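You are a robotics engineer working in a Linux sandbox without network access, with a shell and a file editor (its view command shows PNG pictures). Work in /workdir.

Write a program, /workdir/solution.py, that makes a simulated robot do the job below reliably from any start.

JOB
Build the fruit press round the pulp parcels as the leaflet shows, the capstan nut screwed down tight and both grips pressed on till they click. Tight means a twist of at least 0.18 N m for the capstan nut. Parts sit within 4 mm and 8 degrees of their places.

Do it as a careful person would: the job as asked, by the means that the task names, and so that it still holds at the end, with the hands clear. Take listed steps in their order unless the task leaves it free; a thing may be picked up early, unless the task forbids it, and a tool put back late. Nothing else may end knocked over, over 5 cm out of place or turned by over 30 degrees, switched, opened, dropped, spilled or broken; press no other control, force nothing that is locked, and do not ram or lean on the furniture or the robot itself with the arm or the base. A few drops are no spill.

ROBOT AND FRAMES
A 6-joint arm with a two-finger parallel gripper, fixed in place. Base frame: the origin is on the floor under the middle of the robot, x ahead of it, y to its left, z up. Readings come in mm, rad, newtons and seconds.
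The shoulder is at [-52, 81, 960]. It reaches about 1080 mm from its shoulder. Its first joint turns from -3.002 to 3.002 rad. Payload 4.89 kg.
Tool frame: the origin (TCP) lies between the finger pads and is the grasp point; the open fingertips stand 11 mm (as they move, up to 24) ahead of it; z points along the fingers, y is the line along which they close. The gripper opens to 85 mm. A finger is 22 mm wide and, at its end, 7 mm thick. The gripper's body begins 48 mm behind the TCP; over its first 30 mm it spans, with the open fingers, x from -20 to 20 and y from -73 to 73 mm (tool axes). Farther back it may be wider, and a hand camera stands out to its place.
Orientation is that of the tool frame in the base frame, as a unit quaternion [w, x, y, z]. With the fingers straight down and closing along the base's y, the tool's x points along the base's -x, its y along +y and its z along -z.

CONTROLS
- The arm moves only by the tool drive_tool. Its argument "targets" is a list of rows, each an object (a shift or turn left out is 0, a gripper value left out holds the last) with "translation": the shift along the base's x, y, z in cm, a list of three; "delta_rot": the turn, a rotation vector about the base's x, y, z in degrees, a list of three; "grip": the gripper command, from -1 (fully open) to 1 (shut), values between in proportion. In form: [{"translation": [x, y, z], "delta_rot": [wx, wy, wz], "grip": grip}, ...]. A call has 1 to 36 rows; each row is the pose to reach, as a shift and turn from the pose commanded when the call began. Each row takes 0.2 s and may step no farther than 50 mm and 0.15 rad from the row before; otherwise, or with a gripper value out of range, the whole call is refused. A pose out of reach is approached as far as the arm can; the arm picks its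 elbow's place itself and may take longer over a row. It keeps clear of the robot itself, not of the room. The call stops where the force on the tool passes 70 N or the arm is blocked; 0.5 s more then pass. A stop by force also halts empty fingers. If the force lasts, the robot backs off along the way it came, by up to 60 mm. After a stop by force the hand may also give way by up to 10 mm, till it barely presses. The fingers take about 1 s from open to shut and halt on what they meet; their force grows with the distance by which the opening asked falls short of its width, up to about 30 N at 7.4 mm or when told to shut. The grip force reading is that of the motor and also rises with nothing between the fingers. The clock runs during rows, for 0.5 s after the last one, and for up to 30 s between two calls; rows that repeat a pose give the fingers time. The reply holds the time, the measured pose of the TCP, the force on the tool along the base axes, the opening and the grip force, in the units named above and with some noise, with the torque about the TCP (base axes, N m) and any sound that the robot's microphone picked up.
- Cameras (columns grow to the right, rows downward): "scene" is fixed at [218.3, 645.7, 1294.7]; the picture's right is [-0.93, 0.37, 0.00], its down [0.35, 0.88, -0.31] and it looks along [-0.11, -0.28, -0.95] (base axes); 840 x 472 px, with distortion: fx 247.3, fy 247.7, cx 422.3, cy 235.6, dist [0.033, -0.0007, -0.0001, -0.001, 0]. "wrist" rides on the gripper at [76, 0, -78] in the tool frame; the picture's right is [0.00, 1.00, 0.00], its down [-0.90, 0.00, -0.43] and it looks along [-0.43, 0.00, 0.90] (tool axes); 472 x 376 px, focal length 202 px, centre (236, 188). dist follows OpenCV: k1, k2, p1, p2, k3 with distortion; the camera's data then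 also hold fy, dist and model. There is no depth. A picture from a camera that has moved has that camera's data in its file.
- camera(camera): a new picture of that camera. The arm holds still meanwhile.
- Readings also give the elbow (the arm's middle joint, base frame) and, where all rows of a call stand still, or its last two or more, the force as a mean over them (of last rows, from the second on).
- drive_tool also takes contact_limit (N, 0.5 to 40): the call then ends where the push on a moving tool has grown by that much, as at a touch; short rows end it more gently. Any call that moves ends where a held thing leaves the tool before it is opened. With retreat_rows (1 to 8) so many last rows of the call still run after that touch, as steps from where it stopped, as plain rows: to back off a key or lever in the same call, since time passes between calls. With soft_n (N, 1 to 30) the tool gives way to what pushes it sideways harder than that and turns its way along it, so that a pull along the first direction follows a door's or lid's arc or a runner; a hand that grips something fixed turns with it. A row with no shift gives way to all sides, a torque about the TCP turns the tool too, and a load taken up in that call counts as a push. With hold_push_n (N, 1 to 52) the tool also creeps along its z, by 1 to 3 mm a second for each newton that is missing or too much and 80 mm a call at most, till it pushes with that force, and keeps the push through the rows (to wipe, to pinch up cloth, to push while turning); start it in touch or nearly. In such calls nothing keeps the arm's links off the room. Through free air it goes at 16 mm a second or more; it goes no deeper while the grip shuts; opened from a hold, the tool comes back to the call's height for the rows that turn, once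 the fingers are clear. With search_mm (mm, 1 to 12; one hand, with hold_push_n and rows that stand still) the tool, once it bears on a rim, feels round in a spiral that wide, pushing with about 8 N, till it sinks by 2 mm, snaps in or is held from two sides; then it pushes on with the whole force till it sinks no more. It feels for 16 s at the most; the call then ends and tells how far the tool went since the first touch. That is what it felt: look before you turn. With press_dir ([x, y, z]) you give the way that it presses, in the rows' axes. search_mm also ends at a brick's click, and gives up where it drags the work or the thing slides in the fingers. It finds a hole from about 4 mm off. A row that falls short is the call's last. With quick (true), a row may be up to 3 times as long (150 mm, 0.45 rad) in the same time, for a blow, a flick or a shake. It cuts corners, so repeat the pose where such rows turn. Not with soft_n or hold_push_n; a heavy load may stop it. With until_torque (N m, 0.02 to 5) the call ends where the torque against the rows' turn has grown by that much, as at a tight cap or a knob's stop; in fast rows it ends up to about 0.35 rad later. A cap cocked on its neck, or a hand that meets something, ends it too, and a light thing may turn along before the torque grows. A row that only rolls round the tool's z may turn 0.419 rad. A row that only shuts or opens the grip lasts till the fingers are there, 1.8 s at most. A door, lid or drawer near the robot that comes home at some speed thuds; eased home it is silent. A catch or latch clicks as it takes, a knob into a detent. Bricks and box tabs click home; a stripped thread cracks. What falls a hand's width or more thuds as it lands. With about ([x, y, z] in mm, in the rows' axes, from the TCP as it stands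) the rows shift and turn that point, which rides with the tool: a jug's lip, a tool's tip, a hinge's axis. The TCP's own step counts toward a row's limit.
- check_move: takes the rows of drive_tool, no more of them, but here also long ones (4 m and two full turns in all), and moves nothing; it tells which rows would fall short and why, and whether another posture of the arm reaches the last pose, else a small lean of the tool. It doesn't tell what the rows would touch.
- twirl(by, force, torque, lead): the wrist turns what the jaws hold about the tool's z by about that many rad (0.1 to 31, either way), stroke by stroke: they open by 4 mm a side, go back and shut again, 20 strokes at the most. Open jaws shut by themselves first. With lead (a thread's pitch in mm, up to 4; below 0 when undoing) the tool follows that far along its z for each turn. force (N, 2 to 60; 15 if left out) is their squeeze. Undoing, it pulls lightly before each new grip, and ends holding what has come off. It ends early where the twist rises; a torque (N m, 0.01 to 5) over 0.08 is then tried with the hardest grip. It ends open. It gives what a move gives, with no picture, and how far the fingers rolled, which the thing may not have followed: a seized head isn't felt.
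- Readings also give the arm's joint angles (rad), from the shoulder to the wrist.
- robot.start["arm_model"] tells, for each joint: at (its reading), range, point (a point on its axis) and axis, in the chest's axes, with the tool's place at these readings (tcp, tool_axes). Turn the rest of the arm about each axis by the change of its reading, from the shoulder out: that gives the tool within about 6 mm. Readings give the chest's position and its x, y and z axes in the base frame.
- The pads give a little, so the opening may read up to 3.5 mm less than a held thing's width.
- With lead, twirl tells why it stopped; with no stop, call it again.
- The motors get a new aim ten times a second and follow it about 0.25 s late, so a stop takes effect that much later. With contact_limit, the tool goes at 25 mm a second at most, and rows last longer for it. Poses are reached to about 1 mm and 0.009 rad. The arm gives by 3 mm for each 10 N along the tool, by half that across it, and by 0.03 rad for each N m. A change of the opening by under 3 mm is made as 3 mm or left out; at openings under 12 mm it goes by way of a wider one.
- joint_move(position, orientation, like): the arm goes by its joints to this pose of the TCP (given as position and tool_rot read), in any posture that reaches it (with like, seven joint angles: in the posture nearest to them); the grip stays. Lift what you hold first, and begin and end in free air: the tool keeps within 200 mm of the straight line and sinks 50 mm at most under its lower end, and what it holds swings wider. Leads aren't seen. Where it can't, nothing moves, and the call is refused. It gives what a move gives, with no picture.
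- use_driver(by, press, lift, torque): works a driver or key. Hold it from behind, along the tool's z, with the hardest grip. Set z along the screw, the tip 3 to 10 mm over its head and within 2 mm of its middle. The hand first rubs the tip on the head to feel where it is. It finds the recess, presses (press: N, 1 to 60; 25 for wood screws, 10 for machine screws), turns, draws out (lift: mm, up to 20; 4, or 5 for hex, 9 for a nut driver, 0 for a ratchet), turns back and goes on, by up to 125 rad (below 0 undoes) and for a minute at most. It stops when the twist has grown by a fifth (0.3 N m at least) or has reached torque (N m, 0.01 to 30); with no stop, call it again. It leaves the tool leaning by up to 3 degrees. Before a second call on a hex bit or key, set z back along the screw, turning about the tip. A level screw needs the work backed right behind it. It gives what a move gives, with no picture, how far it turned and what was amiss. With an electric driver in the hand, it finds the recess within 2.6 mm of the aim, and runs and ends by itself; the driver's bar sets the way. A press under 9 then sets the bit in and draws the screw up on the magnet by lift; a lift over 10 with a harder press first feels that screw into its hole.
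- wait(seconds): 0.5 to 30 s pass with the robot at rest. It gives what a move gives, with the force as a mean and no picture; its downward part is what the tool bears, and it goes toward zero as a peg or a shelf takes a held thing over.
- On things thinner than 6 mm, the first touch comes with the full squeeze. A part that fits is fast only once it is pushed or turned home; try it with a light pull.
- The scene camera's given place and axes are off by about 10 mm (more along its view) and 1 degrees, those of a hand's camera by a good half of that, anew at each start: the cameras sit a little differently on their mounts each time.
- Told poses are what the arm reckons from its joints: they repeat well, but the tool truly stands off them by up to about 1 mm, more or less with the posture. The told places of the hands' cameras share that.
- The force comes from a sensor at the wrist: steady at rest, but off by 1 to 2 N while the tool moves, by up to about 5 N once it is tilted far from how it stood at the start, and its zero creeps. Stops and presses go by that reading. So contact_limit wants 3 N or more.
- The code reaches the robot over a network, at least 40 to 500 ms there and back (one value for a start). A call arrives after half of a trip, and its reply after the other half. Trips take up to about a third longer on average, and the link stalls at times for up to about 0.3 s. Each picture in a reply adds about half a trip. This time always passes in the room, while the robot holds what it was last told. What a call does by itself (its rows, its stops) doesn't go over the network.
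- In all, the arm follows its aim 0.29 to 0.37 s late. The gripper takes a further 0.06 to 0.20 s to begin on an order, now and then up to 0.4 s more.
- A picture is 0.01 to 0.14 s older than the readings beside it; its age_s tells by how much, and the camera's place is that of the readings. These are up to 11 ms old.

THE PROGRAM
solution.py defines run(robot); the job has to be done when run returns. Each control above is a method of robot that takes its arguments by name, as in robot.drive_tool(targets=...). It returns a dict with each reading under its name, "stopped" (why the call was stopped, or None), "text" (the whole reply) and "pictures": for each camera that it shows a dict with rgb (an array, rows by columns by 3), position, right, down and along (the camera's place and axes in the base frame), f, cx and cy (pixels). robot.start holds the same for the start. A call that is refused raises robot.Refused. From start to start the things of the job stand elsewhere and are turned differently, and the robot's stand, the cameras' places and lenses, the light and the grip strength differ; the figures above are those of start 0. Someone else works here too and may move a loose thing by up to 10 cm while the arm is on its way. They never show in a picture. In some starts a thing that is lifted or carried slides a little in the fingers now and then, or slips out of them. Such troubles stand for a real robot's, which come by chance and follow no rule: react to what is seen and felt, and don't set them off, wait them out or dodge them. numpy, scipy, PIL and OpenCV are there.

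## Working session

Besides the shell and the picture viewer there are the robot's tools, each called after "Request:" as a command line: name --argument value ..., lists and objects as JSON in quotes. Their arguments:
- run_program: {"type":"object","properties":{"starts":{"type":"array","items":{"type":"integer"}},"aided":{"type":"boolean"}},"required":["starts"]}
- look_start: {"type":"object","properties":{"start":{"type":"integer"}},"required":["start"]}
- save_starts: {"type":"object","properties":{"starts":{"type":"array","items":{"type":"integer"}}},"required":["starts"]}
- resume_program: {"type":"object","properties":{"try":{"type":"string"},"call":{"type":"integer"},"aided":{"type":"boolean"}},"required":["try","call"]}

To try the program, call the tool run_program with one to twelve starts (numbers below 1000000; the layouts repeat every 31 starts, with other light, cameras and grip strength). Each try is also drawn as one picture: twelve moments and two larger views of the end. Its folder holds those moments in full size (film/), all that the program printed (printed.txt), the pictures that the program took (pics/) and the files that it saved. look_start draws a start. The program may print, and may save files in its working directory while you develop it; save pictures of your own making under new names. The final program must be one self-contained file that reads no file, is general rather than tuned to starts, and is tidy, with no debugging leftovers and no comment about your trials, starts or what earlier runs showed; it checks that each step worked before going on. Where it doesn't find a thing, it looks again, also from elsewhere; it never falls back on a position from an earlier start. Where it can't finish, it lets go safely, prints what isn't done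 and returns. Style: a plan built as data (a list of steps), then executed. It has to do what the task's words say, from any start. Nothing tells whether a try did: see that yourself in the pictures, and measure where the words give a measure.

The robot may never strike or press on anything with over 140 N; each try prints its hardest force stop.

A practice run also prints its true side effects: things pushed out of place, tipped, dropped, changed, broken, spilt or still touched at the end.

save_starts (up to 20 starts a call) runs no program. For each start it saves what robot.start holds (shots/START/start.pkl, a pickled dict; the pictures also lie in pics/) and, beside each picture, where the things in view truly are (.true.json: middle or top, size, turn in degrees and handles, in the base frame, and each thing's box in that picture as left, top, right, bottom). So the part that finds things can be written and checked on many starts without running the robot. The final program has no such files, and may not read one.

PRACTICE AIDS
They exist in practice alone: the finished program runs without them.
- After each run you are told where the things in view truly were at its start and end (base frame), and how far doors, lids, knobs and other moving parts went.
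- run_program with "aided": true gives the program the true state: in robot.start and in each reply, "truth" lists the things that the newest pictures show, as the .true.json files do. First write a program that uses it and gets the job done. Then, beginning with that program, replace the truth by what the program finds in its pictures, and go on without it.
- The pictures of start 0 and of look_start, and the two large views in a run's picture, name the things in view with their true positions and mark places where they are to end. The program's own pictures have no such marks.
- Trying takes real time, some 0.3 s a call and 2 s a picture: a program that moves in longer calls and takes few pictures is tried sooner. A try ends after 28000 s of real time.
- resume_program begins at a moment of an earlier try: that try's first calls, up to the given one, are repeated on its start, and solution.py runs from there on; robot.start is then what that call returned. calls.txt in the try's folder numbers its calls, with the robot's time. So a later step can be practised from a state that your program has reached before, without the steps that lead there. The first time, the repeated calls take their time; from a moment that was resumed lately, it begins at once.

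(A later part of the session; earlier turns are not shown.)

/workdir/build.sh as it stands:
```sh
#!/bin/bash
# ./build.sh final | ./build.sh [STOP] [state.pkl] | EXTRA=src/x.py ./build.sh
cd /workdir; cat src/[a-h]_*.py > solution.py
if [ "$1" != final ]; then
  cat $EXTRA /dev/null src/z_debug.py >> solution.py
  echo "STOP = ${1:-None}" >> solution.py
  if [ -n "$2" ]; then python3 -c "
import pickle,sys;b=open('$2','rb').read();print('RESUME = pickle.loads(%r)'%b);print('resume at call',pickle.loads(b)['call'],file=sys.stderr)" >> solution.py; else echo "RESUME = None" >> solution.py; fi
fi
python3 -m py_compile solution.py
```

```bash
cd /workdir; cat src/z_debug.py; cat v/t11.py; cat v/st.py
```

```text
# ---- practice only
import os, pickle, sys, time
np.set_printoptions(suppress=True, linewidth=200, precision=1)
_D = dict(n=0, calls=0, robot=None, log=None, clock=0, truth=None, step=0, job=None)
def _log(*a):
    if _D['log'] is None: _D['log'] = open('log.txt', 'w')
    print('[%d %.0fs]' % (_D['calls'], _D['clock']), *a, file=_D['log'], flush=True)
class _R:
    def __init__(s, r): s.r = r; s.start = r.start; s.Refused = r.Refused
    def __getattr__(s, name):
        def call(**k):
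            o = getattr(s.r, name)(**k); _D['calls'] += 1; _D['clock'] = o.get('clock', _D['clock'])
            _D['F'] = o['wrist_force'][2] if 'wrist_force' in o else _D.get('F')
            if o.get('truth'): _D['truth'] = o['truth']
            known = ('clock', 'position', 'tool_rot', 'wrist_force', 'ft_torque', 'opening', 'grasp_force', 'joint', 'elbow', 'chest', 'truth', 'taken')
            extra = [l for l in o['text'].split('\n') if not l.startswith(known)]
            if name != 'camera' and (extra or o['stopped'] or name != 'drive_tool' or len(k) > 1 or len(k['targets']) == 1):
                _log(' ', name, {a: b for a, b in k.items() if a != 'targets'}, 'z', o.get('position', [0] * 3)[2] if 'left the tool' not in o['text'] else o['position'], 'F', o.get('wrist_force'), 'T', o.get('ft_torque'), 'op', o.get('opening'), o.get('grasp_force'), '|'.join(extra)[:260].replace("the commanded pose now lies on the row's line as far as the tool got", ''))
            return o
        return call
def _draw(entries, tag):
    ims = []
    for v in list({id(e[0]): e[0] for e in entries}.values())[:1]:
        im = cv2.resize(v.rgb[..., ::-1], None, fx=2, fy=2, interpolation=cv2.INTER_CUBIC)
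        for w, cam, S, T, others in entries:
            if w is v:
                for q in v.project(apply(T, S.points[v.visible(S, T, others)])) * 2 + .5: im[int(q[1]):int(q[1]) + 2, int(q[0]):int(q[0]) + 2] = (0, 255, 0)
        ims.append(im)
    os.makedirs('dbg', exist_ok=True); cv2.imwrite('dbg/%03d_%s.jpg' % (_D['calls'], tag), ims[0], [1, 92])
_fit = fit_edges
def fit_edges(scene, spread, reaches):
    x, a, n = _fit(scene, spread, reaches); _D['last'] = (scene, x, a, n); _D['best'] = max(_D.get('best', 0), a); _D['fits'] = _D.get('fits', 0) + 1; return x, a, n
def _six(T): return '%s %s' % (T[:3, 3].round(1), (rotvec(T) / DEG).round(1))
def _wrap(cls, name, after):
    f = getattr(cls, name)
    def g(*a, **k):
        pre = after(None, None, *a, **k); r = f(*a, **k); after(r, [pre], *a, **k); return r
    setattr(cls, name, g)
def _held(r, pre, s, view):
    if pre is None: _D['best'] = _D['fits'] = 0; return s.hold
    _log('held', s.held.kind, r, _six(inverse(PADS) @ s.hold @ inverse(pre[0]) @ PADS), 'ag %.2f n %d fits %d' % (_D['best'], _D['last'][3], _D['fits']), 'op', s.arm.opening, 'Fz', _D.get('F')); _draw([(view, view.camera, s.held.shape, view.tool @ s.hold, ())], 'held')
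def _press(r, pre, s, view, *a):
    if pre is None: return s.axis
    sc, x, a, n = _D['last']; _log('press', (x[:4] * [1, 1, 1, 57.3]).round(1), 'ag %.2f n %d' % (a, n), 'own', (np.abs(np.r_[0, 0, 0, x[4:]].reshape(-1, 3)).max(0) * [1, 1, 57.3]).round(1)); _draw(sc(0 * x), 'press')
def _on(r, pre, s, view, thing, *a):
    if pre is None: return thing.pose
    _log('onpress', thing.kind, 'ag %.2f n %d' % (r, _D['last'][3]), _six(inverse(s.axis) @ thing.pose), 'moved', (thing.pose - pre[0])[:3, 3].round(1)); _draw([(view, view.camera, thing.shape, thing.pose, screens(s.things(thing)))], 'on')
_wrap(Scene, 'refit_on_press', _on)
def _init(s, *a): Exception.__init__(s, *a); _log('!!!!!', type(s).__name__, *a)
Trouble.__init__ = _init
def _low(r, pre, s, place):
    if pre is None: return inverse(s.scene.axis) @ place
    _log('lowered', s.scene.held.kind, (s.arm.tool @ s.scene.hold - s.scene.frame(SEATS[s.scene.held.kind].carrier) @ r)[:3, 3].round(1))
_wrap(Job, 'lower_into', _low)
def _re(r, pre, s, view, thing):
    if pre is None: return thing.pose
    _log('recheck', thing.kind, r, _six(inverse(pre[0]) @ thing.pose), 'ag %.2f' % refine([view], thing.kind, thing.pose, (1, 1, .1, .01), (1.5,))[1], 'at', thing.middle.round()); _draw([(view, view.camera, thing.shape, thing.pose, ())], 'recheck')
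def _mv(r, pre, s, kind):
    if pre is None: return time.process_time()
    m = r; T = m.source @ m.grasp
    more = 'w %.0f back %s%s -> %s tilt %.0f lean %.0f' % (m.width, m.back.round(), '' if m.out is m.back else ' out %s' % m.out.round(), 'press' if s.scene.over_press(m.target[:3, 3]) else m.target[:3, 3].round(), np.arccos(-(m.target @ m.grasp)[2, 2]) / DEG, Thing(m.thing.kind, m.target).lean / DEG)
    _log('move', m.thing.kind, 'lean %.0f cost %.1f tilt %.0f cam %s' % (m.thing.lean / DEG, m.cost, np.arccos(-T[2, 2]) / DEG, 'low' if T[2, 0] < 1e-6 else 'high'), more, 'at', m.thing.middle.round(), 'r %.0f cpu %.1f' % (distance_out(m.thing.middle), time.process_time() - pre[0]))
def _stock(r, pre, s, *a):
    if pre is None: return time.process_time()
    _log('pan', _six(s.axis), 'mount', _six(s.arm.mount_error), 'stock', *['%s %.2f' % (t.kind, t.score) for t in s.loose + s.obstacles], 'cpu %.0f' % (time.process_time() - pre[0]))
def _say(name):
    def f(r, pre, s, *a, **k):
        if pre is not None: _log(name, *[x for x in a if isinstance(x, (str, float, int))], '->', r if isinstance(r, (bool, float, int, type(None), np.bool_)) else '')
    return f
_wrap(Scene, 'refit_held', _held); _wrap(Scene, 'refit_press', _press); _wrap(Scene, 'recheck', _re); _wrap(Job, 'choose_move', _mv); _wrap(Scene, 'take_stock', _stock)
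for _c, _n in ((Scene, 'seek'), (Scene, 'follow_press'), (Job, 'put_back'), (Job, 'recover'), (Job, 'put_down'), (Job, 'sits_right')): _wrap(_c, _n, _say(_n))
def _ff(r, pre, s, views, kind, *a):
    if pre is None: return time.process_time()
    _log('fallen', kind, 'score %.2f lean %.0f bottom %.1f at' % (r.score, r.lean / DEG, r.bottom - s.table), r.middle.round(), 'up', r.pose[2, :3].round(1), 'cpu %.0f' % (time.process_time() - pre[0]))
    if r.score: _draw([(v, v.camera, r.shape, r.pose, ()) for v in views], 'fallen')
_wrap(Finder, 'find_fallen', _ff)
_look = Arm.look; _VM = {}
def _look2(s):
    v = _look(s); sc = _D['job'].scene if _D['job'] else None
    _VM[_D['calls']] = dict(tool=v.tool, opening=v.opening, hold=sc and sc.hold, held=sc and sc.held and sc.held.kind, things=sc and {k: [(t.kind, t.pose) for t in getattr(sc, k)] for k in ('press', 'loose', 'obstacles')})
    pickle.dump(_VM, open('views.pkl', 'wb')); return v
Arm.look = _look2
def _state(job):
    s = job.scene; f = lambda L: [(t.kind, t.pose) for t in L]
    return dict(places=[t.place for t in s.press], press=f(s.press), loose=f(s.loose), obstacles=f(s.obstacles), area=s.area, footprint=s.footprint, table=s.finder.table, tint=s.finder.tint, top=s.finder.top, mounts=job.arm.mounts, err=job.arm.mount_error, aim=job.arm.aim)
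def _restore(job, d):
    s = job.scene; s.area, s.footprint, s.finder = d['area'], d['footprint'], Finder(d['table'], d['tint'])
    s.finder.top = d['top']
    for k in ('press', 'loose', 'obstacles'): setattr(s, k, [Thing(*t) for t in d[k]])
    for t, p in zip(s.press, d.get('places', ())): t.place = p
    job.arm.mounts, job.arm.mount_error, job.arm.aim, job.arm.doubt = d['mounts'], d['err'], d['aim'], .2
_run = run
def run(robot):
    global PLAN
    R = _R(robot); t0 = time.time(); first = 0
    def stepper(i, name, action):
        def f(job, *a):
            _D['job'] = job; _D['stepname'] = name
            if RESUME and i == RESUME['step'] and not job.scene.press: _restore(job, RESUME)
            _log('=====', i, name, 'real %.0f cpu %.0f' % (time.time() - t0, time.process_time())); action(job, *a)
            R.wait(seconds=0.5); os.makedirs('state', exist_ok=True); pickle.dump(dict(_state(job), step=i + 1, call=_D['calls']), open('state/%02d.pkl' % (i + 1), 'wb'))
        return f
    PLAN = [(n, stepper(i, n, f), *a) for i, (n, f, *a) in enumerate(PLAN)][RESUME['step'] if RESUME else 0:STOP]
    if RESUME:
        _D['calls'] = RESUME['call']; R.start = dict(robot.start, pictures=robot.camera(camera='wrist')['pictures']); _D['calls'] += 1
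    _run(R); _log('end real %.0f cpu %.0f' % (time.time() - t0, time.process_time()))
from env import *
# dry run of the planner on true layouts, incl. route check
class FakeArm: pass
def job_of(s):
    tr=json.load(open(f'../shots/{s}/pics/000_scene.true.json'))['things'];TH=[Thing(*true_pose(t)) for t in tr if t['name'] in KIND]
    for t in TH:
        if t.kind=='grip': t.pose=shift(*apply(t.pose,[0,0,21])[:2],740)@turn(z=heading(t.pose))@LYING['grip']
    pan=TH[0];st=[t for t in TH if t.kind=='staple']
    if not any(t.kind=='holder' for t in TH): H=st[0].pose.copy();H[:3,3]=(st[0].pose+st[1].pose)[:3,3]/2-[0,0,4];TH.append(Thing('holder',H))
    j=Job.__new__(Job);j.failed=[];j.dead_ends=9;sc=j.scene=Scene(None);sc.press=[pan];sc.loose=[t for t in TH if t.kind not in('pan','holder')];sc.obstacles=[t for t in TH if t.kind=='holder']
    sc.footprint=faces_of(np.vstack([apply(t.pose,t.shape.corners)[:,:2] for t in TH if t.kind!='pan']+[apply(pan.pose,ring(85,0))[:,:2]]));sc.area=faces_of(np.array([t.middle[:2] for t in TH]+[SHOULDER[:2]]))
    return j
tl=lambda T:'%+d'%round(np.degrees(np.arccos(-T[2,2]))*(1 if T[2,0]<=1e-6 else -1))
if __name__=='__main__':
  for s in map(int,sys.argv[1:]):
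    j=job_of(s);sc=j.scene;o='';t0=time.time()
    for _,act,*a in PLAN[1:-1]:
        kind=a[0] if a else 'nut' if act is Job.screw_down_nut else 'grip'
        if not any(t.kind==kind for t in sc.loose): o+=kind+' ABSENT|';continue
        for k in range(6):
            try: m=j.choose_move(kind)
            except Trouble: o+=f'{kind} FAIL|';m=None;break
            t=m.thing
            fin=sc.over_press(m.target[:3,3]);A,B=m.source@m.grasp,m.target@m.grasp
            bulk=Bulk(hand_solids(m.width)+[apply(inverse(m.grasp),t.shape.corners)]);up=SEATS[kind].stations[0][1]+8 if fin else 25
            outw=SEATS[kind].stations[0][0]*np.r_[(m.target-sc.axis)[:2,3]/max(1,gap(m.target,sc.axis)),0] if fin else np.zeros(3)
            R=sc.room(t);G=within_reach(shift(*outw)@raised(B,up),CARRYING_LEAN);way=R.route(raised(A,25),G,bulk,True);P=[raised(A,25)]
            for w in way: P+=path(P[-1],w,8)
            b2=Bulk(hand_solids(m.width)+[apply(inverse(m.grasp),q) for q in t.shape.solids]);g=min(R.gaps(p,b2).min() for p in P[2:]);g0=R.gaps(G,b2).min();sl=Posture(G).slack
            warn=(' !!gap%.0f/%.0f'%(g,g0) if g<min(4,g0-1) else '')+(' !!slack%.0f'%sl if sl<2.6 else '')
            t.pose=m.target
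            if fin:
                o+=f'{kind[:2]}{tl(A)} c{m.cost:.0f}{warn}|';sc.add_to_press(t,np.eye(4) if kind=='nut' else inverse(sc.frame(SEATS[kind].carrier))@m.target);break
            o+=f'(via {t.kind[:2]}{tl(A)} sl{np.degrees(np.arcsin(abs(A[2,1]))):.0f} w{m.width:.0f} c{m.cost:.0f}{warn})'
        if m is None: break
    print(s,o,round(time.time()-t0),flush=True)
from env import *
def job_at(tag,n):
    d=pickle.load(open(rundir(tag)+'/state/%02d.pkl'%n,'rb'))
    j=Job.__new__(Job);j.failed=[];j.dead_ends=9;s=j.scene=Scene(None);s.area,s.footprint,s.finder=d['area'],d['footprint'],Finder(d['table'],d['tint']);s.finder.top=d['top']
    for k in ('press','loose','obstacles'): setattr(s,k,[Thing(*t) for t in d[k]])
    for t,p in zip(s.press,d['places']): t.place=p
    return j
def job_view(tag,n,state):
    j=job_at(tag,state);M=metas(tag);m=M[min(k for k in M if k>=n)];s=j.scene
    places={t.kind+str(i):t.place for i,t in enumerate(s.press)}
    for k in ('press','loose','obstacles'): setattr(s,k,[Thing(*t) for t in m['things'][k]])
    for i,t in enumerate(s.press): t.place=places.get(t.kind+str(i),inverse(s.axis)@t.pose)
    return j
```

```bash
cd /workdir/v; export OMP_NUM_THREADS=1; (python3 t11.py 0 2 4 6 8 10 12 14 16 18 20 22 24 26 28 30 > a0.txt &  python3 t11.py 1 3 5 7 9 11 13 15 17 19 21 23 25 27 29 > a1.txt; wait); cat a0.txt a1.txt | grep -c . ; cat a0.txt a1.txt | grep -E '!!|FAIL|ABSENT|via' | cut -c1-330
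```

```text
31
0 di+46 c4|pa-14 c5|pa-14 c6|ha+38 c4|ha+38 c4|st+14 c2|st+14 c2|bo+38 c8|bo+28 c9|bl+14 c5|(via bl+31 sl10 w27 c17)bl+14 c5|pl+0 c0|nu+0 c0|gr+0 c2|(via gr+46 sl0 w23 c12)gr+0 c2| 28
8 di+46 c4|pa-14 c5|pa-14 c6|ha+38 c3|(via ha+46 sl0 w10 c13)ha+38 c4|st+14 c2|st+14 c2|bo+28 c8|bo+28 c9|bl+14 c5|bl+14 c5|pl+28 c2|nu+0 c0|gr+0 c2|(via gr+14 sl0 w23 c10)gr+0 c2| 21
10 di+46 c4|pa+28 c6|(via pa+14 sl0 w41 c11)pa+28 c5|ha+38 c3|ha+38 c3|st+14 c2|st+14 c2|bo+38 c9|bo-38 c11|bl+14 c6|bl+0 c7|pl+0 c0|nu+0 c0|gr-28 c2|gr+0 c2| 16
12 di+46 c4|pa-14 c5|pa-14 c6|ha+38 c3|ha+38 c4|st+14 c2|st+14 c2|bo+38 c8|bo+38 c9|bl+14 c5|(via bl-55 sl0 w24 c17)bl+14 c5|pl+0 c0|nu+0 c0|gr+0 c2|gr+0 c2| 19
14 di+46 c4|pa-14 c5|(via ha+38 sl0 w10 c17)(via pa+43 sl20 w49 c21)pa-14 c5|ha+38 c3|ha+38 c4|st+0 c3|st+14 c3|bo+38 c9|bo+28 c9|bl+14 c5|bl+14 c5|pl+0 c0|nu+0 c0|gr+0 c2|gr+0 c2| 23
20 di+46 c4|pa+28 c5|(via pa+22 sl10 w46 c14)pa-14 c6|ha+38 c3|ha+38 c4|st+14 c2|st+14 c2|bo+38 c7|bo+38 c9|bl+14 c6|bl+14 c6|pl+14 c1|nu+0 c0|gr-28 c2|gr+28 c2| 18
24 di+46 c4|pa+28 c5|pa-14 c7|ha+38 c3|(via ha+28 sl0 w10 c10)ha+38 c4|st+14 c2|st+14 c2|bo+28 c9|bo+28 c10|bl+14 c5|bl+28 c7|pl+0 c1|nu+0 c1|gr+0 c2|gr+0 c2| 17
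3 di+46 c4|pa+28 c5|(via pa+43 sl0 w62 c19)pa-14 c5|ha+38 c4|ha+38 c4|st+0 c3|st+14 c2|bo-28 c9|bo+38 c9|bl+14 c5|(via bl+10 sl10 w27 c16)bl+14 c5|pl+0 c0|nu+0 c0|gr+0 c2|gr+0 c2| 22
5 di+46 c4|pa+28 c5|(via pa-33 sl30 w50 c20)pa-14 c6|ha+38 c3|ha+38 c3|st+14 c2|st+14 c2|bo+38 c8|bo+38 c9|bl+14 c6|bl+14 c6|pl+14 c1|nu+0 c0|gr+28 c2|gr+0 c2| 16
7 di+46 c4|pa+28 c5|(via pa+14 sl0 w41 c12)pa-14 c6|ha+38 c3|ha+38 c3|st+14 c2|st+14 c2|bo+38 c8|bo+38 c9|bl+14 c5|bl+14 c5|pl+0 c0|nu+0 c0|gr+0 c2|gr+0 c2| 17
15 di+46 c4|pa+28 c5|(via pa-24 sl20 w51 c18)pa-14 c5|ha+38 c4|ha+38 c12|st+14 c3|st+14 c2|bo+38 c8|bo+28 c9|bl+14 c5|bl+28 c7|pl+0 c0|nu+0 c0|gr+0 c2|gr+28 c2| 19
17 di+46 c4|pa-14 c5|pa-14 c6|ha+38 c3|ha+38 c4|st+14 c2|st+14 c2|bo+38 c9|bo+28 c10|bl+14 c5|bl+14 c6|pl+0 c0|(via nu+14 sl0 w29 c10)nu+0 c0|gr+0 c2|gr+0 c2| 20
21 di+46 c4|pa-14 c5|(via pa+30 sl10 w46 c16)pa+28 c6|ha+38 c4|ha+38 c4|st+0 c3|st+14 c3|bo+28 c9|bo+38 c9|bl+14 c5|bl+14 c5|pl+0 c0|nu+0 c0|gr+0 c2|gr+0 c2| 20
```

```bash
cd /workdir; cp -r src src_bak8; ./build.sh; tail -3 solution.py; grep -c DROP solution.py
```

```text
    _run(R); _log('end real %.0f cpu %.0f' % (time.time() - t0, time.process_time()))
STOP = None
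RESUME = None
0
```

Request:
run_program --starts '[148,132,133,155,158,138,160,139,136,150,154,143]' --aided false

```text
start 148: the program ran to its end; ended at 988 s after 356 calls; force stops 0; side effects: none; picture: runs/040_start148/film.png
truly, at the start (base frame, mm): fruit press pan middle [548.0, 681.0, 846.0], turned -34.0 degrees; drain disc middle [254.0, 671.0, 758.0], turned -42.0 degrees; pulp parcel middle [354.0, 779.0, 769.0], turned -45.0 degrees; basket half middle [98.0, 846.0, 782.0], turned 89.0 degrees; locking staple middle [686.0, 237.0, 769.0], turned -30.0 degrees; pressing board middle [493.0, 413.0, 757.0], turned -54.0 degrees; pressing block middle [698.0, 565.0, 752.0], turned -69.0 degrees; pulp parcel middle [452.0, 893.0, 769.0], turned 49.0 degrees; basket half middle [218.0, 947.0, 782.0], turned 140.0 degrees; locking staple middle [721.0, 217.0, 769.0], turned -30.0 degrees; pressing board middle [627.0, 421.0, 757.0], turned 137.0 degrees; pressing block middle [822.0, 631.0, 752.0], turned -5.0 degrees; pressure plate middle [868.0, 393.0, 749.0], turned 33.0 degrees; capstan nut middle [766.0, 357.0, 754.0], turned -42.0 degrees; wooden grip middle [759.0, 474.0, 752.0], turned -147.0 degrees; wooden grip middle [378.0, 550.0, 752.0], turned -101.0 degrees
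truly, at the end (base frame, mm): fruit press pan middle [548.0, 681.0, 846.0], turned -34.0 degrees; basket half middle [537.0, 664.0, 837.0], turned 146.0 degrees; locking staple middle [488.0, 741.0, 872.0], turned -33.0 degrees; pressing board middle [541.0, 670.0, 874.0], turned 146.0 degrees; pressing block middle [538.0, 709.0, 899.0], turned -34.0 degrees; pulp parcel middle [539.0, 665.0, 828.0], turned 145.0 degrees; basket half middle [577.0, 724.0, 837.0], turned -34.0 degrees; locking staple middle [627.0, 648.0, 872.0], turned -33.0 degrees; pressing board middle [573.0, 720.0, 874.0], turned -34.0 degrees; pressing block middle [577.0, 682.0, 899.0], turned -34.0 degrees; pressure plate middle [557.0, 695.0, 920.0], turned 59.0 degrees; capstan nut middle [556.0, 694.0, 943.0], turned -78.0 degrees; wooden grip middle [545.0, 748.0, 961.0], turned -155.0 degrees; wooden grip middle [568.0, 640.0, 961.0], turned -139.0 degrees; leaflet middle [703.0, 903.0, 873.0], turned -41.0 degrees
The press is built.

start 132: the program ran to its end; ended at 906 s after 365 calls; force stops 0; side effects: none; picture: runs/040_start132/film.png
truly, at the start (base frame, mm): fruit press pan middle [495.0, 636.0, 846.0], turned -45.0 degrees; drain disc middle [205.0, 732.0, 758.0], turned -47.0 degrees; pulp parcel middle [337.0, 780.0, 769.0], turned -69.0 degrees; basket half middle [77.0, 837.0, 782.0], turned 82.0 degrees; locking staple middle [647.0, 251.0, 769.0], turned -29.0 degrees; pressing board middle [554.0, 386.0, 757.0], turned 86.0 degrees; pressing block middle [702.0, 365.0, 752.0], turned 11.0 degrees; pulp parcel middle [454.0, 849.0, 769.0], turned -159.0 degrees; locking staple middle [682.0, 232.0, 769.0], turned -29.0 degrees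; pressing board middle [417.0, 482.0, 757.0], turned 129.0 degrees; pressing block middle [685.0, 578.0, 752.0], turned 123.0 degrees; pressure plate middle [927.0, 473.0, 749.0], turned -43.0 degrees; capstan nut middle [600.0, 474.0, 754.0], turned -48.0 degrees; wooden grip middle [781.0, 566.0, 752.0], turned -137.0 degrees; wooden grip middle [731.0, 518.0, 752.0], turned -45.0 degrees; staple block middle [664.0, 242.0, 750.0], turned -29.0 degrees
truly, at the end (base frame, mm): fruit press pan middle [495.0, 637.0, 846.0], turned -45.0 degrees; drain disc middle [506.0, 648.0, 813.0], turned -74.0 degrees; basket half middle [480.0, 621.0, 837.0], turned 136.0 degrees; locking staple middle [564.0, 589.0, 872.0], turned 136.0 degrees; pressing board middle [483.0, 625.0, 874.0], turned 136.0 degrees; pressing block middle [488.0, 663.0, 899.0], turned -45.0 degrees; basket half middle [531.0, 673.0, 837.0], turned -45.0 degrees; locking staple middle [446.0, 705.0, 872.0], turned 135.0 degrees; pressing board middle [526.0, 667.0, 874.0], turned -45.0 degrees; pressing block middle [522.0, 630.0, 899.0], turned 135.0 degrees; pressure plate middle [505.0, 647.0, 920.0], turned 63.0 degrees; capstan nut middle [505.0, 647.0, 943.0], turned 91.0 degrees; wooden grip middle [507.0, 592.0, 961.0], turned -110.0 degrees; wooden grip middle [504.0, 702.0, 961.0], turned -139.0 degrees; leaflet middle [805.0, 812.0, 873.0], turned -52.0 degrees
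The press is built.

start 133: the program ran to its end; ended at 909 s after 369 calls; force stops 0; side effects: none; picture: runs/040_start133/film.png
truly, at the start (base frame, mm): fruit press pan middle [624.0, 45.0, 846.0], turned -178.0 degrees; drain disc middle [563.0, 379.0, 758.0], turned -90.0 degrees; pulp parcel middle [463.0, 71.0, 769.0], turned 89.0 degrees; basket half middle [637.0, 545.0, 782.0], turned -23.0 degrees; locking staple middle [571.0, -306.0, 769.0], turned -128.0 degrees; pressing board middle [499.0, -161.0, 757.0], turned 3.0 degrees; pressing block middle [747.0, -138.0, 752.0], turned 172.0 degrees; pulp parcel middle [728.0, 253.0, 769.0], turned 24.0 degrees; basket half middle [729.0, 386.0, 782.0], turned -179.0 degrees; locking staple middle [547.0, -338.0, 769.0], turned -128.0 degrees; pressing board middle [606.0, -174.0, 757.0], turned -94.0 degrees; pressing block middle [783.0, 47.0, 752.0], turned -176.0 degrees; pressure plate middle [841.0, -265.0, 749.0], turned -5.0 degrees; capstan nut middle [693.0, -295.0, 754.0], turned 72.0 degrees; wooden grip middle [457.0, -283.0, 752.0], turned 23.0 degrees; wooden grip middle [842.0, -181.0, 752.0], turned 32.0 degrees
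truly, at the end (base frame, mm): fruit press pan middle [624.0, 45.0, 846.0], turned -178.0 degrees; drain disc middle [624.0, 30.0, 813.0], turned -113.0 degrees; basket half middle [623.0, 66.0, 837.0], turned 2.0 degrees; locking staple middle [707.0, 33.0, 872.0], turned -178.0 degrees; pressing board middle [623.0, 59.0, 874.0], turned 2.0 degrees; pressing block middle [648.0, 30.0, 899.0], turned 2.0 degrees; pulp parcel middle [622.0, 65.0, 828.0], turned 1.0 degrees; basket half middle [625.0, -7.0, 837.0], turned -178.0 degrees; locking staple middle [540.0, 26.0, 872.0], turned 1.0 degrees; pressing board middle [625.0, 0.0, 874.0], turned -178.0 degrees; pressing block middle [600.0, 29.0, 899.0], turned 2.0 degrees; pressure plate middle [625.0, 30.0, 920.0], turned 12.0 degrees; capstan nut middle [624.0, 30.0, 943.0], turned 144.0 degrees; wooden grip middle [669.0, -3.0, 961.0], turned 161.0 degrees; wooden grip middle [580.0, 63.0, 961.0], turned 48.0 degrees; leaflet middle [985.0, 64.0, 873.0], turned -89.0 degrees
The press is built.

start 155: the program ran to its end; ended at 962 s after 395 calls; force stops 0; side effects: none; picture: runs/040_start155/film.png
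truly, at the start (base frame, mm): fruit press pan middle [566.0, 495.0, 846.0], turned -45.0 degrees; drain disc middle [273.0, 569.0, 758.0], turned -111.0 degrees; pulp parcel middle [429.0, 605.0, 769.0], turned -71.0 degrees; basket half middle [154.0, 732.0, 782.0], turned 150.0 degrees; locking staple middle [793.0, 204.0, 769.0], turned -11.0 degrees; pressing board middle [537.0, 287.0, 757.0], turned -56.0 degrees; pressing block middle [644.0, 633.0, 752.0], turned -121.0 degrees; pulp parcel middle [452.0, 754.0, 769.0], turned 139.0 degrees; basket half middle [311.0, 751.0, 782.0], turned -57.0 degrees; locking staple middle [832.0, 196.0, 769.0], turned -11.0 degrees; pressing board middle [825.0, 452.0, 757.0], turned 43.0 degrees; pressing block middle [755.0, 83.0, 752.0], turned -165.0 degrees; pressure plate middle [869.0, 336.0, 749.0], turned 69.0 degrees; capstan nut middle [910.0, 42.0, 754.0], turned 149.0 degrees; wooden grip middle [754.0, 279.0, 752.0], turned 161.0 degrees; wooden grip middle [680.0, 408.0, 752.0], turned -105.0 degrees
truly, at the end (base frame, mm): fruit press pan middle [566.0, 495.0, 846.0], turned -45.0 degrees; drain disc middle [576.0, 507.0, 813.0], turned -127.0 degrees; basket half middle [602.0, 532.0, 837.0], turned -45.0 degrees; locking staple middle [518.0, 565.0, 872.0], turned -45.0 degrees; pressing board middle [556.0, 486.0, 874.0], turned 135.0 degrees; pressing block middle [594.0, 489.0, 899.0], turned -45.0 degrees; basket half middle [550.0, 480.0, 837.0], turned 135.0 degrees; locking staple middle [635.0, 447.0, 872.0], turned 135.0 degrees; pressing board middle [597.0, 527.0, 874.0], turned -45.0 degrees; pressing block middle [561.0, 525.0, 899.0], turned -45.0 degrees; pressure plate middle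 [577.0, 506.0, 920.0], turned 84.0 degrees; capstan nut middle [576.0, 506.0, 943.0], turned 96.0 degrees; wooden grip middle [570.0, 560.0, 961.0], turned -157.0 degrees; wooden grip middle [582.0, 451.0, 961.0], turned -120.0 degrees; leaflet middle [844.0, 704.0, 873.0], turned -39.0 degrees
The press is built.

start 158: the program ran to its end; ended at 1270 s after 475 calls; force stops 0; side effects: none; picture: runs/040_start158/film.png
truly, at the start (base frame, mm): fruit press pan middle [672.0, -460.0, 846.0], turned -135.0 degrees; drain disc middle [696.0, -205.0, 758.0], turned -159.0 degrees; pulp parcel middle [866.0, -347.0, 769.0], turned -8.0 degrees; basket half middle [856.0, -97.0, 782.0], turned 68.0 degrees; locking staple middle [295.0, -637.0, 769.0], turned -150.0 degrees; pressing board middle [476.0, -559.0, 757.0], turned -142.0 degrees; pressing block middle [543.0, -349.0, 752.0], turned -5.0 degrees; pulp parcel middle [1078.0, -340.0, 769.0], turned 133.0 degrees; basket half middle [976.0, -182.0, 782.0], turned -140.0 degrees; locking staple middle [260.0, -657.0, 769.0], turned -150.0 degrees; pressing board middle [405.0, -495.0, 757.0], turned 54.0 degrees; pressing block middle [756.0, -622.0, 752.0], turned 150.0 degrees; pressure plate middle [568.0, -605.0, 749.0], turned 38.0 degrees; capstan nut middle [409.0, -706.0, 754.0], turned 23.0 degrees; wooden grip middle [324.0, -563.0, 752.0], turned -122.0 degrees; wooden grip middle [291.0, -742.0, 752.0], turned 88.0 degrees
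truly, at the end (base frame, mm): fruit press pan middle [672.0, -460.0, 846.0], turned -135.0 degrees; drain disc middle [682.0, -470.0, 813.0], turned -173.0 degrees; basket half middle [656.0, -445.0, 837.0], turned 45.0 degrees; locking staple middle [622.0, -529.0, 872.0], turned 45.0 degrees; pressing board middle [661.0, -450.0, 874.0], turned 45.0 degrees; pressing block middle [698.0, -454.0, 899.0], turned 45.0 degrees; basket half middle [707.0, -496.0, 837.0], turned -135.0 degrees; locking staple middle [740.0, -412.0, 872.0], turned -135.0 degrees; pressing board middle [703.0, -492.0, 874.0], turned -134.0 degrees; pressing block middle [664.0, -488.0, 899.0], turned 46.0 degrees; pressure plate middle [683.0, -471.0, 920.0], turned 53.0 degrees; capstan nut middle [682.0, -470.0, 943.0], turned 3.0 degrees; wooden grip middle [627.0, -474.0, 961.0], turned 137.0 degrees; wooden grip middle [737.0, -467.0, 961.0], turned 108.0 degrees; leaflet middle [828.0, -782.0, 873.0], turned -140.0 degrees
The press is built.

start 138: the program ran to its end; ended at 937 s after 399 calls; force stops 0; side effects: none; picture: runs/040_start138/film.png
truly, at the start (base frame, mm): fruit press pan middle [791.0, 193.0, 846.0], turned -85.0 degrees; drain disc middle [842.0, 404.0, 758.0], turned 91.0 degrees; pulp parcel middle [696.0, 383.0, 769.0], turned 174.0 degrees; basket half middle [684.0, 596.0, 782.0], turned 82.0 degrees; locking staple middle [782.0, -139.0, 769.0], turned -115.0 degrees; pressing board middle [614.0, 101.0, 757.0], turned -92.0 degrees; pressing block middle [834.0, -48.0, 752.0], turned 166.0 degrees; pulp parcel middle [950.0, 580.0, 769.0], turned 69.0 degrees; basket half middle [838.0, 580.0, 782.0], turned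 -104.0 degrees; locking staple middle [765.0, -175.0, 769.0], turned -115.0 degrees; pressing board middle [1014.0, -119.0, 757.0], turned -173.0 degrees; pressing block middle [985.0, -43.0, 752.0], turned -82.0 degrees; pressure plate middle [671.0, -360.0, 749.0], turned -41.0 degrees; capstan nut middle [723.0, 10.0, 754.0], turned -33.0 degrees; wooden grip middle [684.0, -184.0, 752.0], turned -97.0 degrees; wooden grip middle [769.0, -280.0, 752.0], turned 159.0 degrees
truly, at the end (base frame, mm): fruit press pan middle [791.0, 193.0, 846.0], turned -85.0 degrees; drain disc middle [806.0, 195.0, 813.0], turned 65.0 degrees; basket half middle [770.0, 191.0, 837.0], turned 95.0 degrees; locking staple middle [800.0, 277.0, 872.0], turned -85.0 degrees; pressing board middle [777.0, 191.0, 874.0], turned 95.0 degrees; pressing block middle [806.0, 218.0, 899.0], turned 94.0 degrees; pulp parcel middle [771.0, 191.0, 828.0], turned 94.0 degrees; basket half middle [842.0, 198.0, 837.0], turned -85.0 degrees; locking staple middle [813.0, 111.0, 872.0], turned -86.0 degrees; pressing board middle [837.0, 196.0, 874.0], turned -86.0 degrees; pressing block middle [809.0, 171.0, 899.0], turned -85.0 degrees; pressure plate middle [807.0, 195.0, 920.0], turned 4.0 degrees; capstan nut middle [806.0, 195.0, 943.0], turned -127.0 degrees; wooden grip middle [773.0, 151.0, 961.0], turned -35.0 degrees; wooden grip middle [839.0, 239.0, 961.0], turned 52.0 degrees; leaflet middle [1120.0, 273.0, 873.0], turned -76.0 degrees
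The press is built.

start 160: the program ran to its end; ended at 944 s after 374 calls; force stops 0; side effects: none; picture: runs/040_start160/film.png
truly, at the start (base frame, mm): fruit press pan middle [622.0, -348.0, 846.0], turned -41.0 degrees; drain disc middle [784.0, -155.0, 758.0], turned -46.0 degrees; pulp parcel middle [852.0, -281.0, 769.0], turned 81.0 degrees; basket half middle [931.0, 9.0, 782.0], turned 75.0 degrees; locking staple middle [373.0, -630.0, 769.0], turned -118.0 degrees; pressing board middle [529.0, -655.0, 757.0], turned -139.0 degrees; pressing block middle [705.0, -606.0, 752.0], turned -31.0 degrees; pulp parcel middle [1045.0, -265.0, 769.0], turned 91.0 degrees; basket half middle [970.0, -151.0, 782.0], turned -142.0 degrees; locking staple middle [354.0, -666.0, 769.0], turned -118.0 degrees; pressing board middle [497.0, -508.0, 757.0], turned -123.0 degrees; pressing block middle [433.0, -797.0, 752.0], turned -124.0 degrees; pressure plate middle [586.0, -761.0, 749.0], turned -125.0 degrees; capstan nut middle [369.0, -832.0, 754.0], turned 121.0 degrees; wooden grip middle [389.0, -503.0, 752.0], turned -72.0 degrees; wooden grip middle [418.0, -581.0, 752.0], turned 90.0 degrees
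truly, at the end (base frame, mm): fruit press pan middle [622.0, -348.0, 846.0], turned -41.0 degrees; drain disc middle [633.0, -337.0, 813.0], turned -57.0 degrees; basket half middle [656.0, -310.0, 837.0], turned -41.0 degrees; locking staple middle [570.0, -282.0, 872.0], turned -42.0 degrees; pressing board middle [653.0, -315.0, 874.0], turned -41.0 degrees; pressing block middle [651.0, -353.0, 899.0], turned 139.0 degrees; basket half middle [609.0, -364.0, 837.0], turned 139.0 degrees; locking staple middle [696.0, -392.0, 872.0], turned -42.0 degrees; pressing board middle [613.0, -360.0, 874.0], turned 138.0 degrees; pressing block middle [615.0, -323.0, 899.0], turned -41.0 degrees; pressure plate middle [633.0, -337.0, 920.0], turned -76.0 degrees; capstan nut middle [632.0, -337.0, 943.0], turned 94.0 degrees; wooden grip middle [636.0, -391.0, 961.0], turned 171.0 degrees; wooden grip middle [628.0, -282.0, 961.0], turned 148.0 degrees
The press is built.

start 139: the program ran to its end; ended at 1087 s after 395 calls; force stops 0; side effects: none; picture: runs/040_start139/film.png
truly, at the start (base frame, mm): fruit press pan middle [828.0, 99.0, 846.0], turned -92.0 degrees; drain disc middle [687.0, 327.0, 758.0], turned 103.0 degrees; pulp parcel middle [983.0, 301.0, 769.0], turned 92.0 degrees; basket half middle [723.0, 547.0, 782.0], turned -82.0 degrees; locking staple middle [707.0, -232.0, 769.0], turned -80.0 degrees; pressing board middle [651.0, -116.0, 757.0], turned -7.0 degrees; pressing block middle [974.0, -140.0, 752.0], turned 68.0 degrees; pulp parcel middle [852.0, 354.0, 769.0], turned 12.0 degrees; basket half middle [993.0, 490.0, 782.0], turned -32.0 degrees; locking staple middle [713.0, -272.0, 769.0],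 turned -80.0 degrees; pressing board middle [775.0, -100.0, 757.0], turned -69.0 degrees; pressing block middle [1044.0, -225.0, 752.0], turned -97.0 degrees; pressure plate middle [825.0, -334.0, 749.0], turned -70.0 degrees; capstan nut middle [718.0, -442.0, 754.0], turned -161.0 degrees; wooden grip middle [593.0, -355.0, 752.0], turned -146.0 degrees; wooden grip middle [707.0, -370.0, 752.0], turned -38.0 degrees
truly, at the end (base frame, mm): fruit press pan middle [828.0, 99.0, 846.0], turned -92.0 degrees; basket half middle [880.0, 97.0, 837.0], turned -92.0 degrees; locking staple middle [840.0, 15.0, 872.0], turned 88.0 degrees; pressing board middle [813.0, 99.0, 874.0], turned 88.0 degrees; pressing block middle [843.0, 74.0, 899.0], turned 88.0 degrees; basket half middle [807.0, 100.0, 837.0], turned 88.0 degrees; locking staple middle [846.0, 181.0, 872.0], turned -91.0 degrees; pressing board middle [874.0, 97.0, 874.0], turned -92.0 degrees; pressing block middle [846.0, 122.0, 899.0], turned -93.0 degrees; pressure plate middle [843.0, 99.0, 920.0], turned -38.0 degrees; capstan nut middle [843.0, 98.0, 943.0], turned 42.0 degrees; wooden grip middle [802.0, 62.0, 961.0], turned -3.0 degrees; wooden grip middle [884.0, 135.0, 961.0], turned -137.0 degrees; leaflet middle [1145.0, 64.0, 873.0], turned -87.0 degrees
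The press is built.

start 136: the program ran to its end; ended at 825 s after 346 calls; force stops 0; side effects: none; picture: runs/040_start136/film.png
truly, at the start (base frame, mm): fruit press pan middle [704.0, 96.0, 846.0], turned -95.0 degrees; drain disc middle [600.0, 286.0, 758.0], turned -179.0 degrees; pulp parcel middle [760.0, 271.0, 769.0], turned -33.0 degrees; basket half middle [572.0, 514.0, 782.0], turned 61.0 degrees; locking staple middle [554.0, -322.0, 769.0], turned -92.0 degrees; pressing board middle [563.0, -218.0, 757.0], turned 6.0 degrees; pressing block middle [856.0, 106.0, 752.0], turned 178.0 degrees; pulp parcel middle [909.0, 418.0, 769.0], turned 74.0 degrees; basket half middle [741.0, 512.0, 782.0], turned -93.0 degrees; locking staple middle [553.0, -362.0, 769.0], turned -92.0 degrees; pressing board middle [719.0, -127.0, 757.0], turned -113.0 degrees; pressing block middle [560.0, -109.0, 752.0], turned 15.0 degrees; pressure plate middle [834.0, -269.0, 749.0], turned 56.0 degrees; capstan nut middle [698.0, -300.0, 754.0], turned -45.0 degrees; wooden grip middle [634.0, -81.0, 752.0], turned 110.0 degrees; wooden grip middle [810.0, -82.0, 752.0], turned 141.0 degrees
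truly, at the end (base frame, mm): fruit press pan middle [704.0, 96.0, 846.0], turned -95.0 degrees; pulp parcel middle [683.0, 97.0, 828.0], turned 84.0 degrees; basket half middle [683.0, 97.0, 837.0], turned 86.0 degrees; locking staple middle [713.0, 12.0, 872.0], turned -95.0 degrees; pressing board middle [749.0, 92.0, 874.0], turned -95.0 degrees; pressing block middle [722.0, 119.0, 899.0], turned -95.0 degrees; basket half middle [755.0, 92.0, 837.0], turned -95.0 degrees; locking staple middle [726.0, 177.0, 872.0], turned 85.0 degrees; pressing board middle [690.0, 97.0, 874.0], turned 86.0 degrees; pressing block middle [719.0, 70.0, 899.0], turned 85.0 degrees; pressure plate middle [720.0, 94.0, 920.0], turned 81.0 degrees; capstan nut middle [719.0, 95.0, 943.0], turned 44.0 degrees; wooden grip middle [680.0, 56.0, 961.0], turned 179.0 degrees; wooden grip middle [758.0, 133.0, 961.0], turned 150.0 degrees; leaflet middle [1017.0, 102.0, 873.0], turned -85.0 degrees
The press is built.

start 150: the program ran to its end; ended at 872 s after 372 calls; force stops 0; side effects: none; picture: runs/040_start150/film.png
truly, at the start (base frame, mm): fruit press pan middle [752.0, 124.0, 846.0], turned -91.0 degrees; drain disc middle [640.0, 356.0, 758.0], turned -95.0 degrees; pulp parcel middle [846.0, 618.0, 769.0], turned -135.0 degrees; basket half middle [592.0, 565.0, 782.0], turned -80.0 degrees; locking staple middle [662.0, -291.0, 769.0], turned -111.0 degrees; pressing board middle [595.0, -60.0, 757.0], turned -106.0 degrees; pressing block middle [920.0, 53.0, 752.0], turned 171.0 degrees; pulp parcel middle [777.0, 370.0, 769.0], turned 48.0 degrees; basket half middle [736.0, 540.0, 782.0], turned -96.0 degrees; locking staple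 middle [647.0, -328.0, 769.0], turned -111.0 degrees; pressing board middle [701.0, -87.0, 757.0], turned -92.0 degrees; pressing block middle [905.0, -69.0, 752.0], turned -33.0 degrees; pressure plate middle [806.0, -200.0, 749.0], turned 106.0 degrees; capstan nut middle [873.0, -335.0, 754.0], turned -96.0 degrees; wooden grip middle [800.0, -82.0, 752.0], turned 136.0 degrees; wooden grip middle [588.0, 181.0, 752.0], turned -170.0 degrees
truly, at the end (base frame, mm): fruit press pan middle [752.0, 124.0, 846.0], turned -91.0 degrees; basket half middle [731.0, 124.0, 837.0], turned 89.0 degrees; locking staple middle [767.0, 41.0, 872.0], turned 89.0 degrees; pressing board middle [798.0, 123.0, 874.0], turned -91.0 degrees; pressing block middle [769.0, 147.0, 899.0], turned 89.0 degrees; basket half middle [804.0, 123.0, 837.0], turned -91.0 degrees; locking staple middle [769.0, 206.0, 872.0], turned 90.0 degrees; pressing board middle [738.0, 124.0, 874.0], turned 90.0 degrees; pressing block middle [768.0, 99.0, 899.0], turned -91.0 degrees; pressure plate middle [768.0, 123.0, 920.0], turned 134.0 degrees; capstan nut middle [767.0, 124.0, 943.0], turned -136.0 degrees; wooden grip middle [728.0, 85.0, 961.0], turned -166.0 degrees; wooden grip middle [806.0, 162.0, 961.0], turned 149.0 degrees; leaflet middle [1085.0, 65.0, 873.0], turned -96.0 degrees
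The press is built.

start 154: the program ran to its end; ended at 1178 s after 427 calls; force stops 0; side effects: none; picture: runs/040_start154/film.png
truly, at the start (base frame, mm): fruit press pan middle [463.0, 598.0, 846.0], turned -51.0 degrees; drain disc middle [206.0, 631.0, 758.0], turned -26.0 degrees; pulp parcel middle [317.0, 715.0, 769.0], turned 126.0 degrees; basket half middle [32.0, 760.0, 782.0], turned -53.0 degrees; locking staple middle [578.0, 265.0, 769.0], turned -41.0 degrees; pressing board middle [463.0, 306.0, 757.0], turned 135.0 degrees; pressing block middle [597.0, 496.0, 752.0], turned -30.0 degrees; pulp parcel middle [276.0, 913.0, 769.0], turned 14.0 degrees; basket half middle [88.0, 839.0, 782.0], turned -44.0 degrees; locking staple middle [608.0, 238.0, 769.0], turned -41.0 degrees; pressing board middle [525.0, 383.0, 757.0], turned 130.0 degrees; pressing block middle [722.0, 510.0, 752.0], turned 74.0 degrees; pressure plate middle [789.0, 397.0, 749.0], turned 116.0 degrees; capstan nut middle [694.0, 333.0, 754.0], turned -54.0 degrees; wooden grip middle [785.0, 239.0, 752.0], turned 4.0 degrees; wooden grip middle [566.0, 178.0, 752.0], turned 145.0 degrees
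truly, at the end (base frame, mm): fruit press pan middle [463.0, 598.0, 846.0], turned -51.0 degrees; basket half middle [446.0, 585.0, 837.0], turned 129.0 degrees; locking staple middle [527.0, 541.0, 872.0], turned 128.0 degrees; pressing board middle [498.0, 626.0, 874.0], turned -52.0 degrees; pressing block middle [490.0, 589.0, 899.0], turned -52.0 degrees; basket half middle [503.0, 629.0, 837.0], turned -52.0 degrees; locking staple middle [424.0, 671.0, 872.0], turned 128.0 degrees; pressing board middle [452.0, 588.0, 874.0], turned 129.0 degrees; pressing block middle [460.0, 626.0, 899.0], turned 129.0 degrees; pressure plate middle [475.0, 607.0, 920.0], turned 139.0 degrees; capstan nut middle [474.0, 607.0, 943.0], turned 88.0 degrees; wooden grip middle [476.0, 662.0, 961.0], turned -88.0 degrees; wooden grip middle [473.0, 552.0, 961.0], turned -135.0 degrees; leaflet middle [631.0, 847.0, 873.0], turned -38.0 degrees
The press is built.

start 143: the program ran to its end; ended at 940 s after 369 calls; force stops 0; side effects: none; picture: runs/040_start143/film.png
truly, at the start (base frame, mm): fruit press pan middle [518.0, -616.0, 846.0], turned 40.0 degrees; drain disc middle [459.0, -394.0, 758.0], turned 44.0 degrees; pulp parcel middle [722.0, -547.0, 769.0], turned -124.0 degrees; basket half middle [740.0, -153.0, 782.0], turned 2.0 degrees; locking staple middle [145.0, -832.0, 769.0], turned -116.0 degrees; pressing board middle [285.0, -611.0, 757.0], turned 46.0 degrees; pressing block middle [405.0, -713.0, 752.0], turned 43.0 degrees; pulp parcel middle [629.0, -443.0, 769.0], turned 53.0 degrees; basket half middle [833.0, -363.0, 782.0], turned 18.0 degrees; locking staple middle [127.0, -867.0, 769.0], turned -116.0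 degrees; pressing board middle [321.0, -675.0, 757.0], turned -135.0 degrees; pressing block middle [377.0, -796.0, 752.0], turned 0.0 degrees; pressure plate middle [165.0, -685.0, 749.0], turned 129.0 degrees; capstan nut middle [284.0, -853.0, 754.0], turned 126.0 degrees; wooden grip middle [201.0, -600.0, 752.0], turned -44.0 degrees; wooden grip middle [369.0, -536.0, 752.0], turned 160.0 degrees
truly, at the end (base frame, mm): fruit press pan middle [518.0, -616.0, 846.0], turned 40.0 degrees; drain disc middle [509.0, -604.0, 813.0], turned 38.0 degrees; basket half middle [533.0, -631.0, 837.0], turned -141.0 degrees; locking staple middle [573.0, -551.0, 872.0], turned -139.0 degrees; pressing board middle [491.0, -581.0, 874.0], turned 40.0 degrees; pressing block middle [492.0, -617.0, 899.0], turned 40.0 degrees; basket half middle [486.0, -576.0, 837.0], turned 40.0 degrees; locking staple middle [446.0, -656.0, 872.0], turned 39.0 degrees; pressing board middle [530.0, -626.0, 874.0], turned -140.0 degrees; pressing block middle [530.0, -589.0, 899.0], turned 40.0 degrees; pressure plate middle [508.0, -605.0, 920.0], turned 150.0 degrees; capstan nut middle [508.0, -605.0, 943.0], turned 2.0 degrees; wooden grip middle [563.0, -603.0, 961.0], turned 121.0 degrees; wooden grip middle [453.0, -606.0, 961.0], turned 116.0 degrees; leaflet middle [765.0, -746.0, 873.0], turned -138.0 degrees
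The press is built.
```

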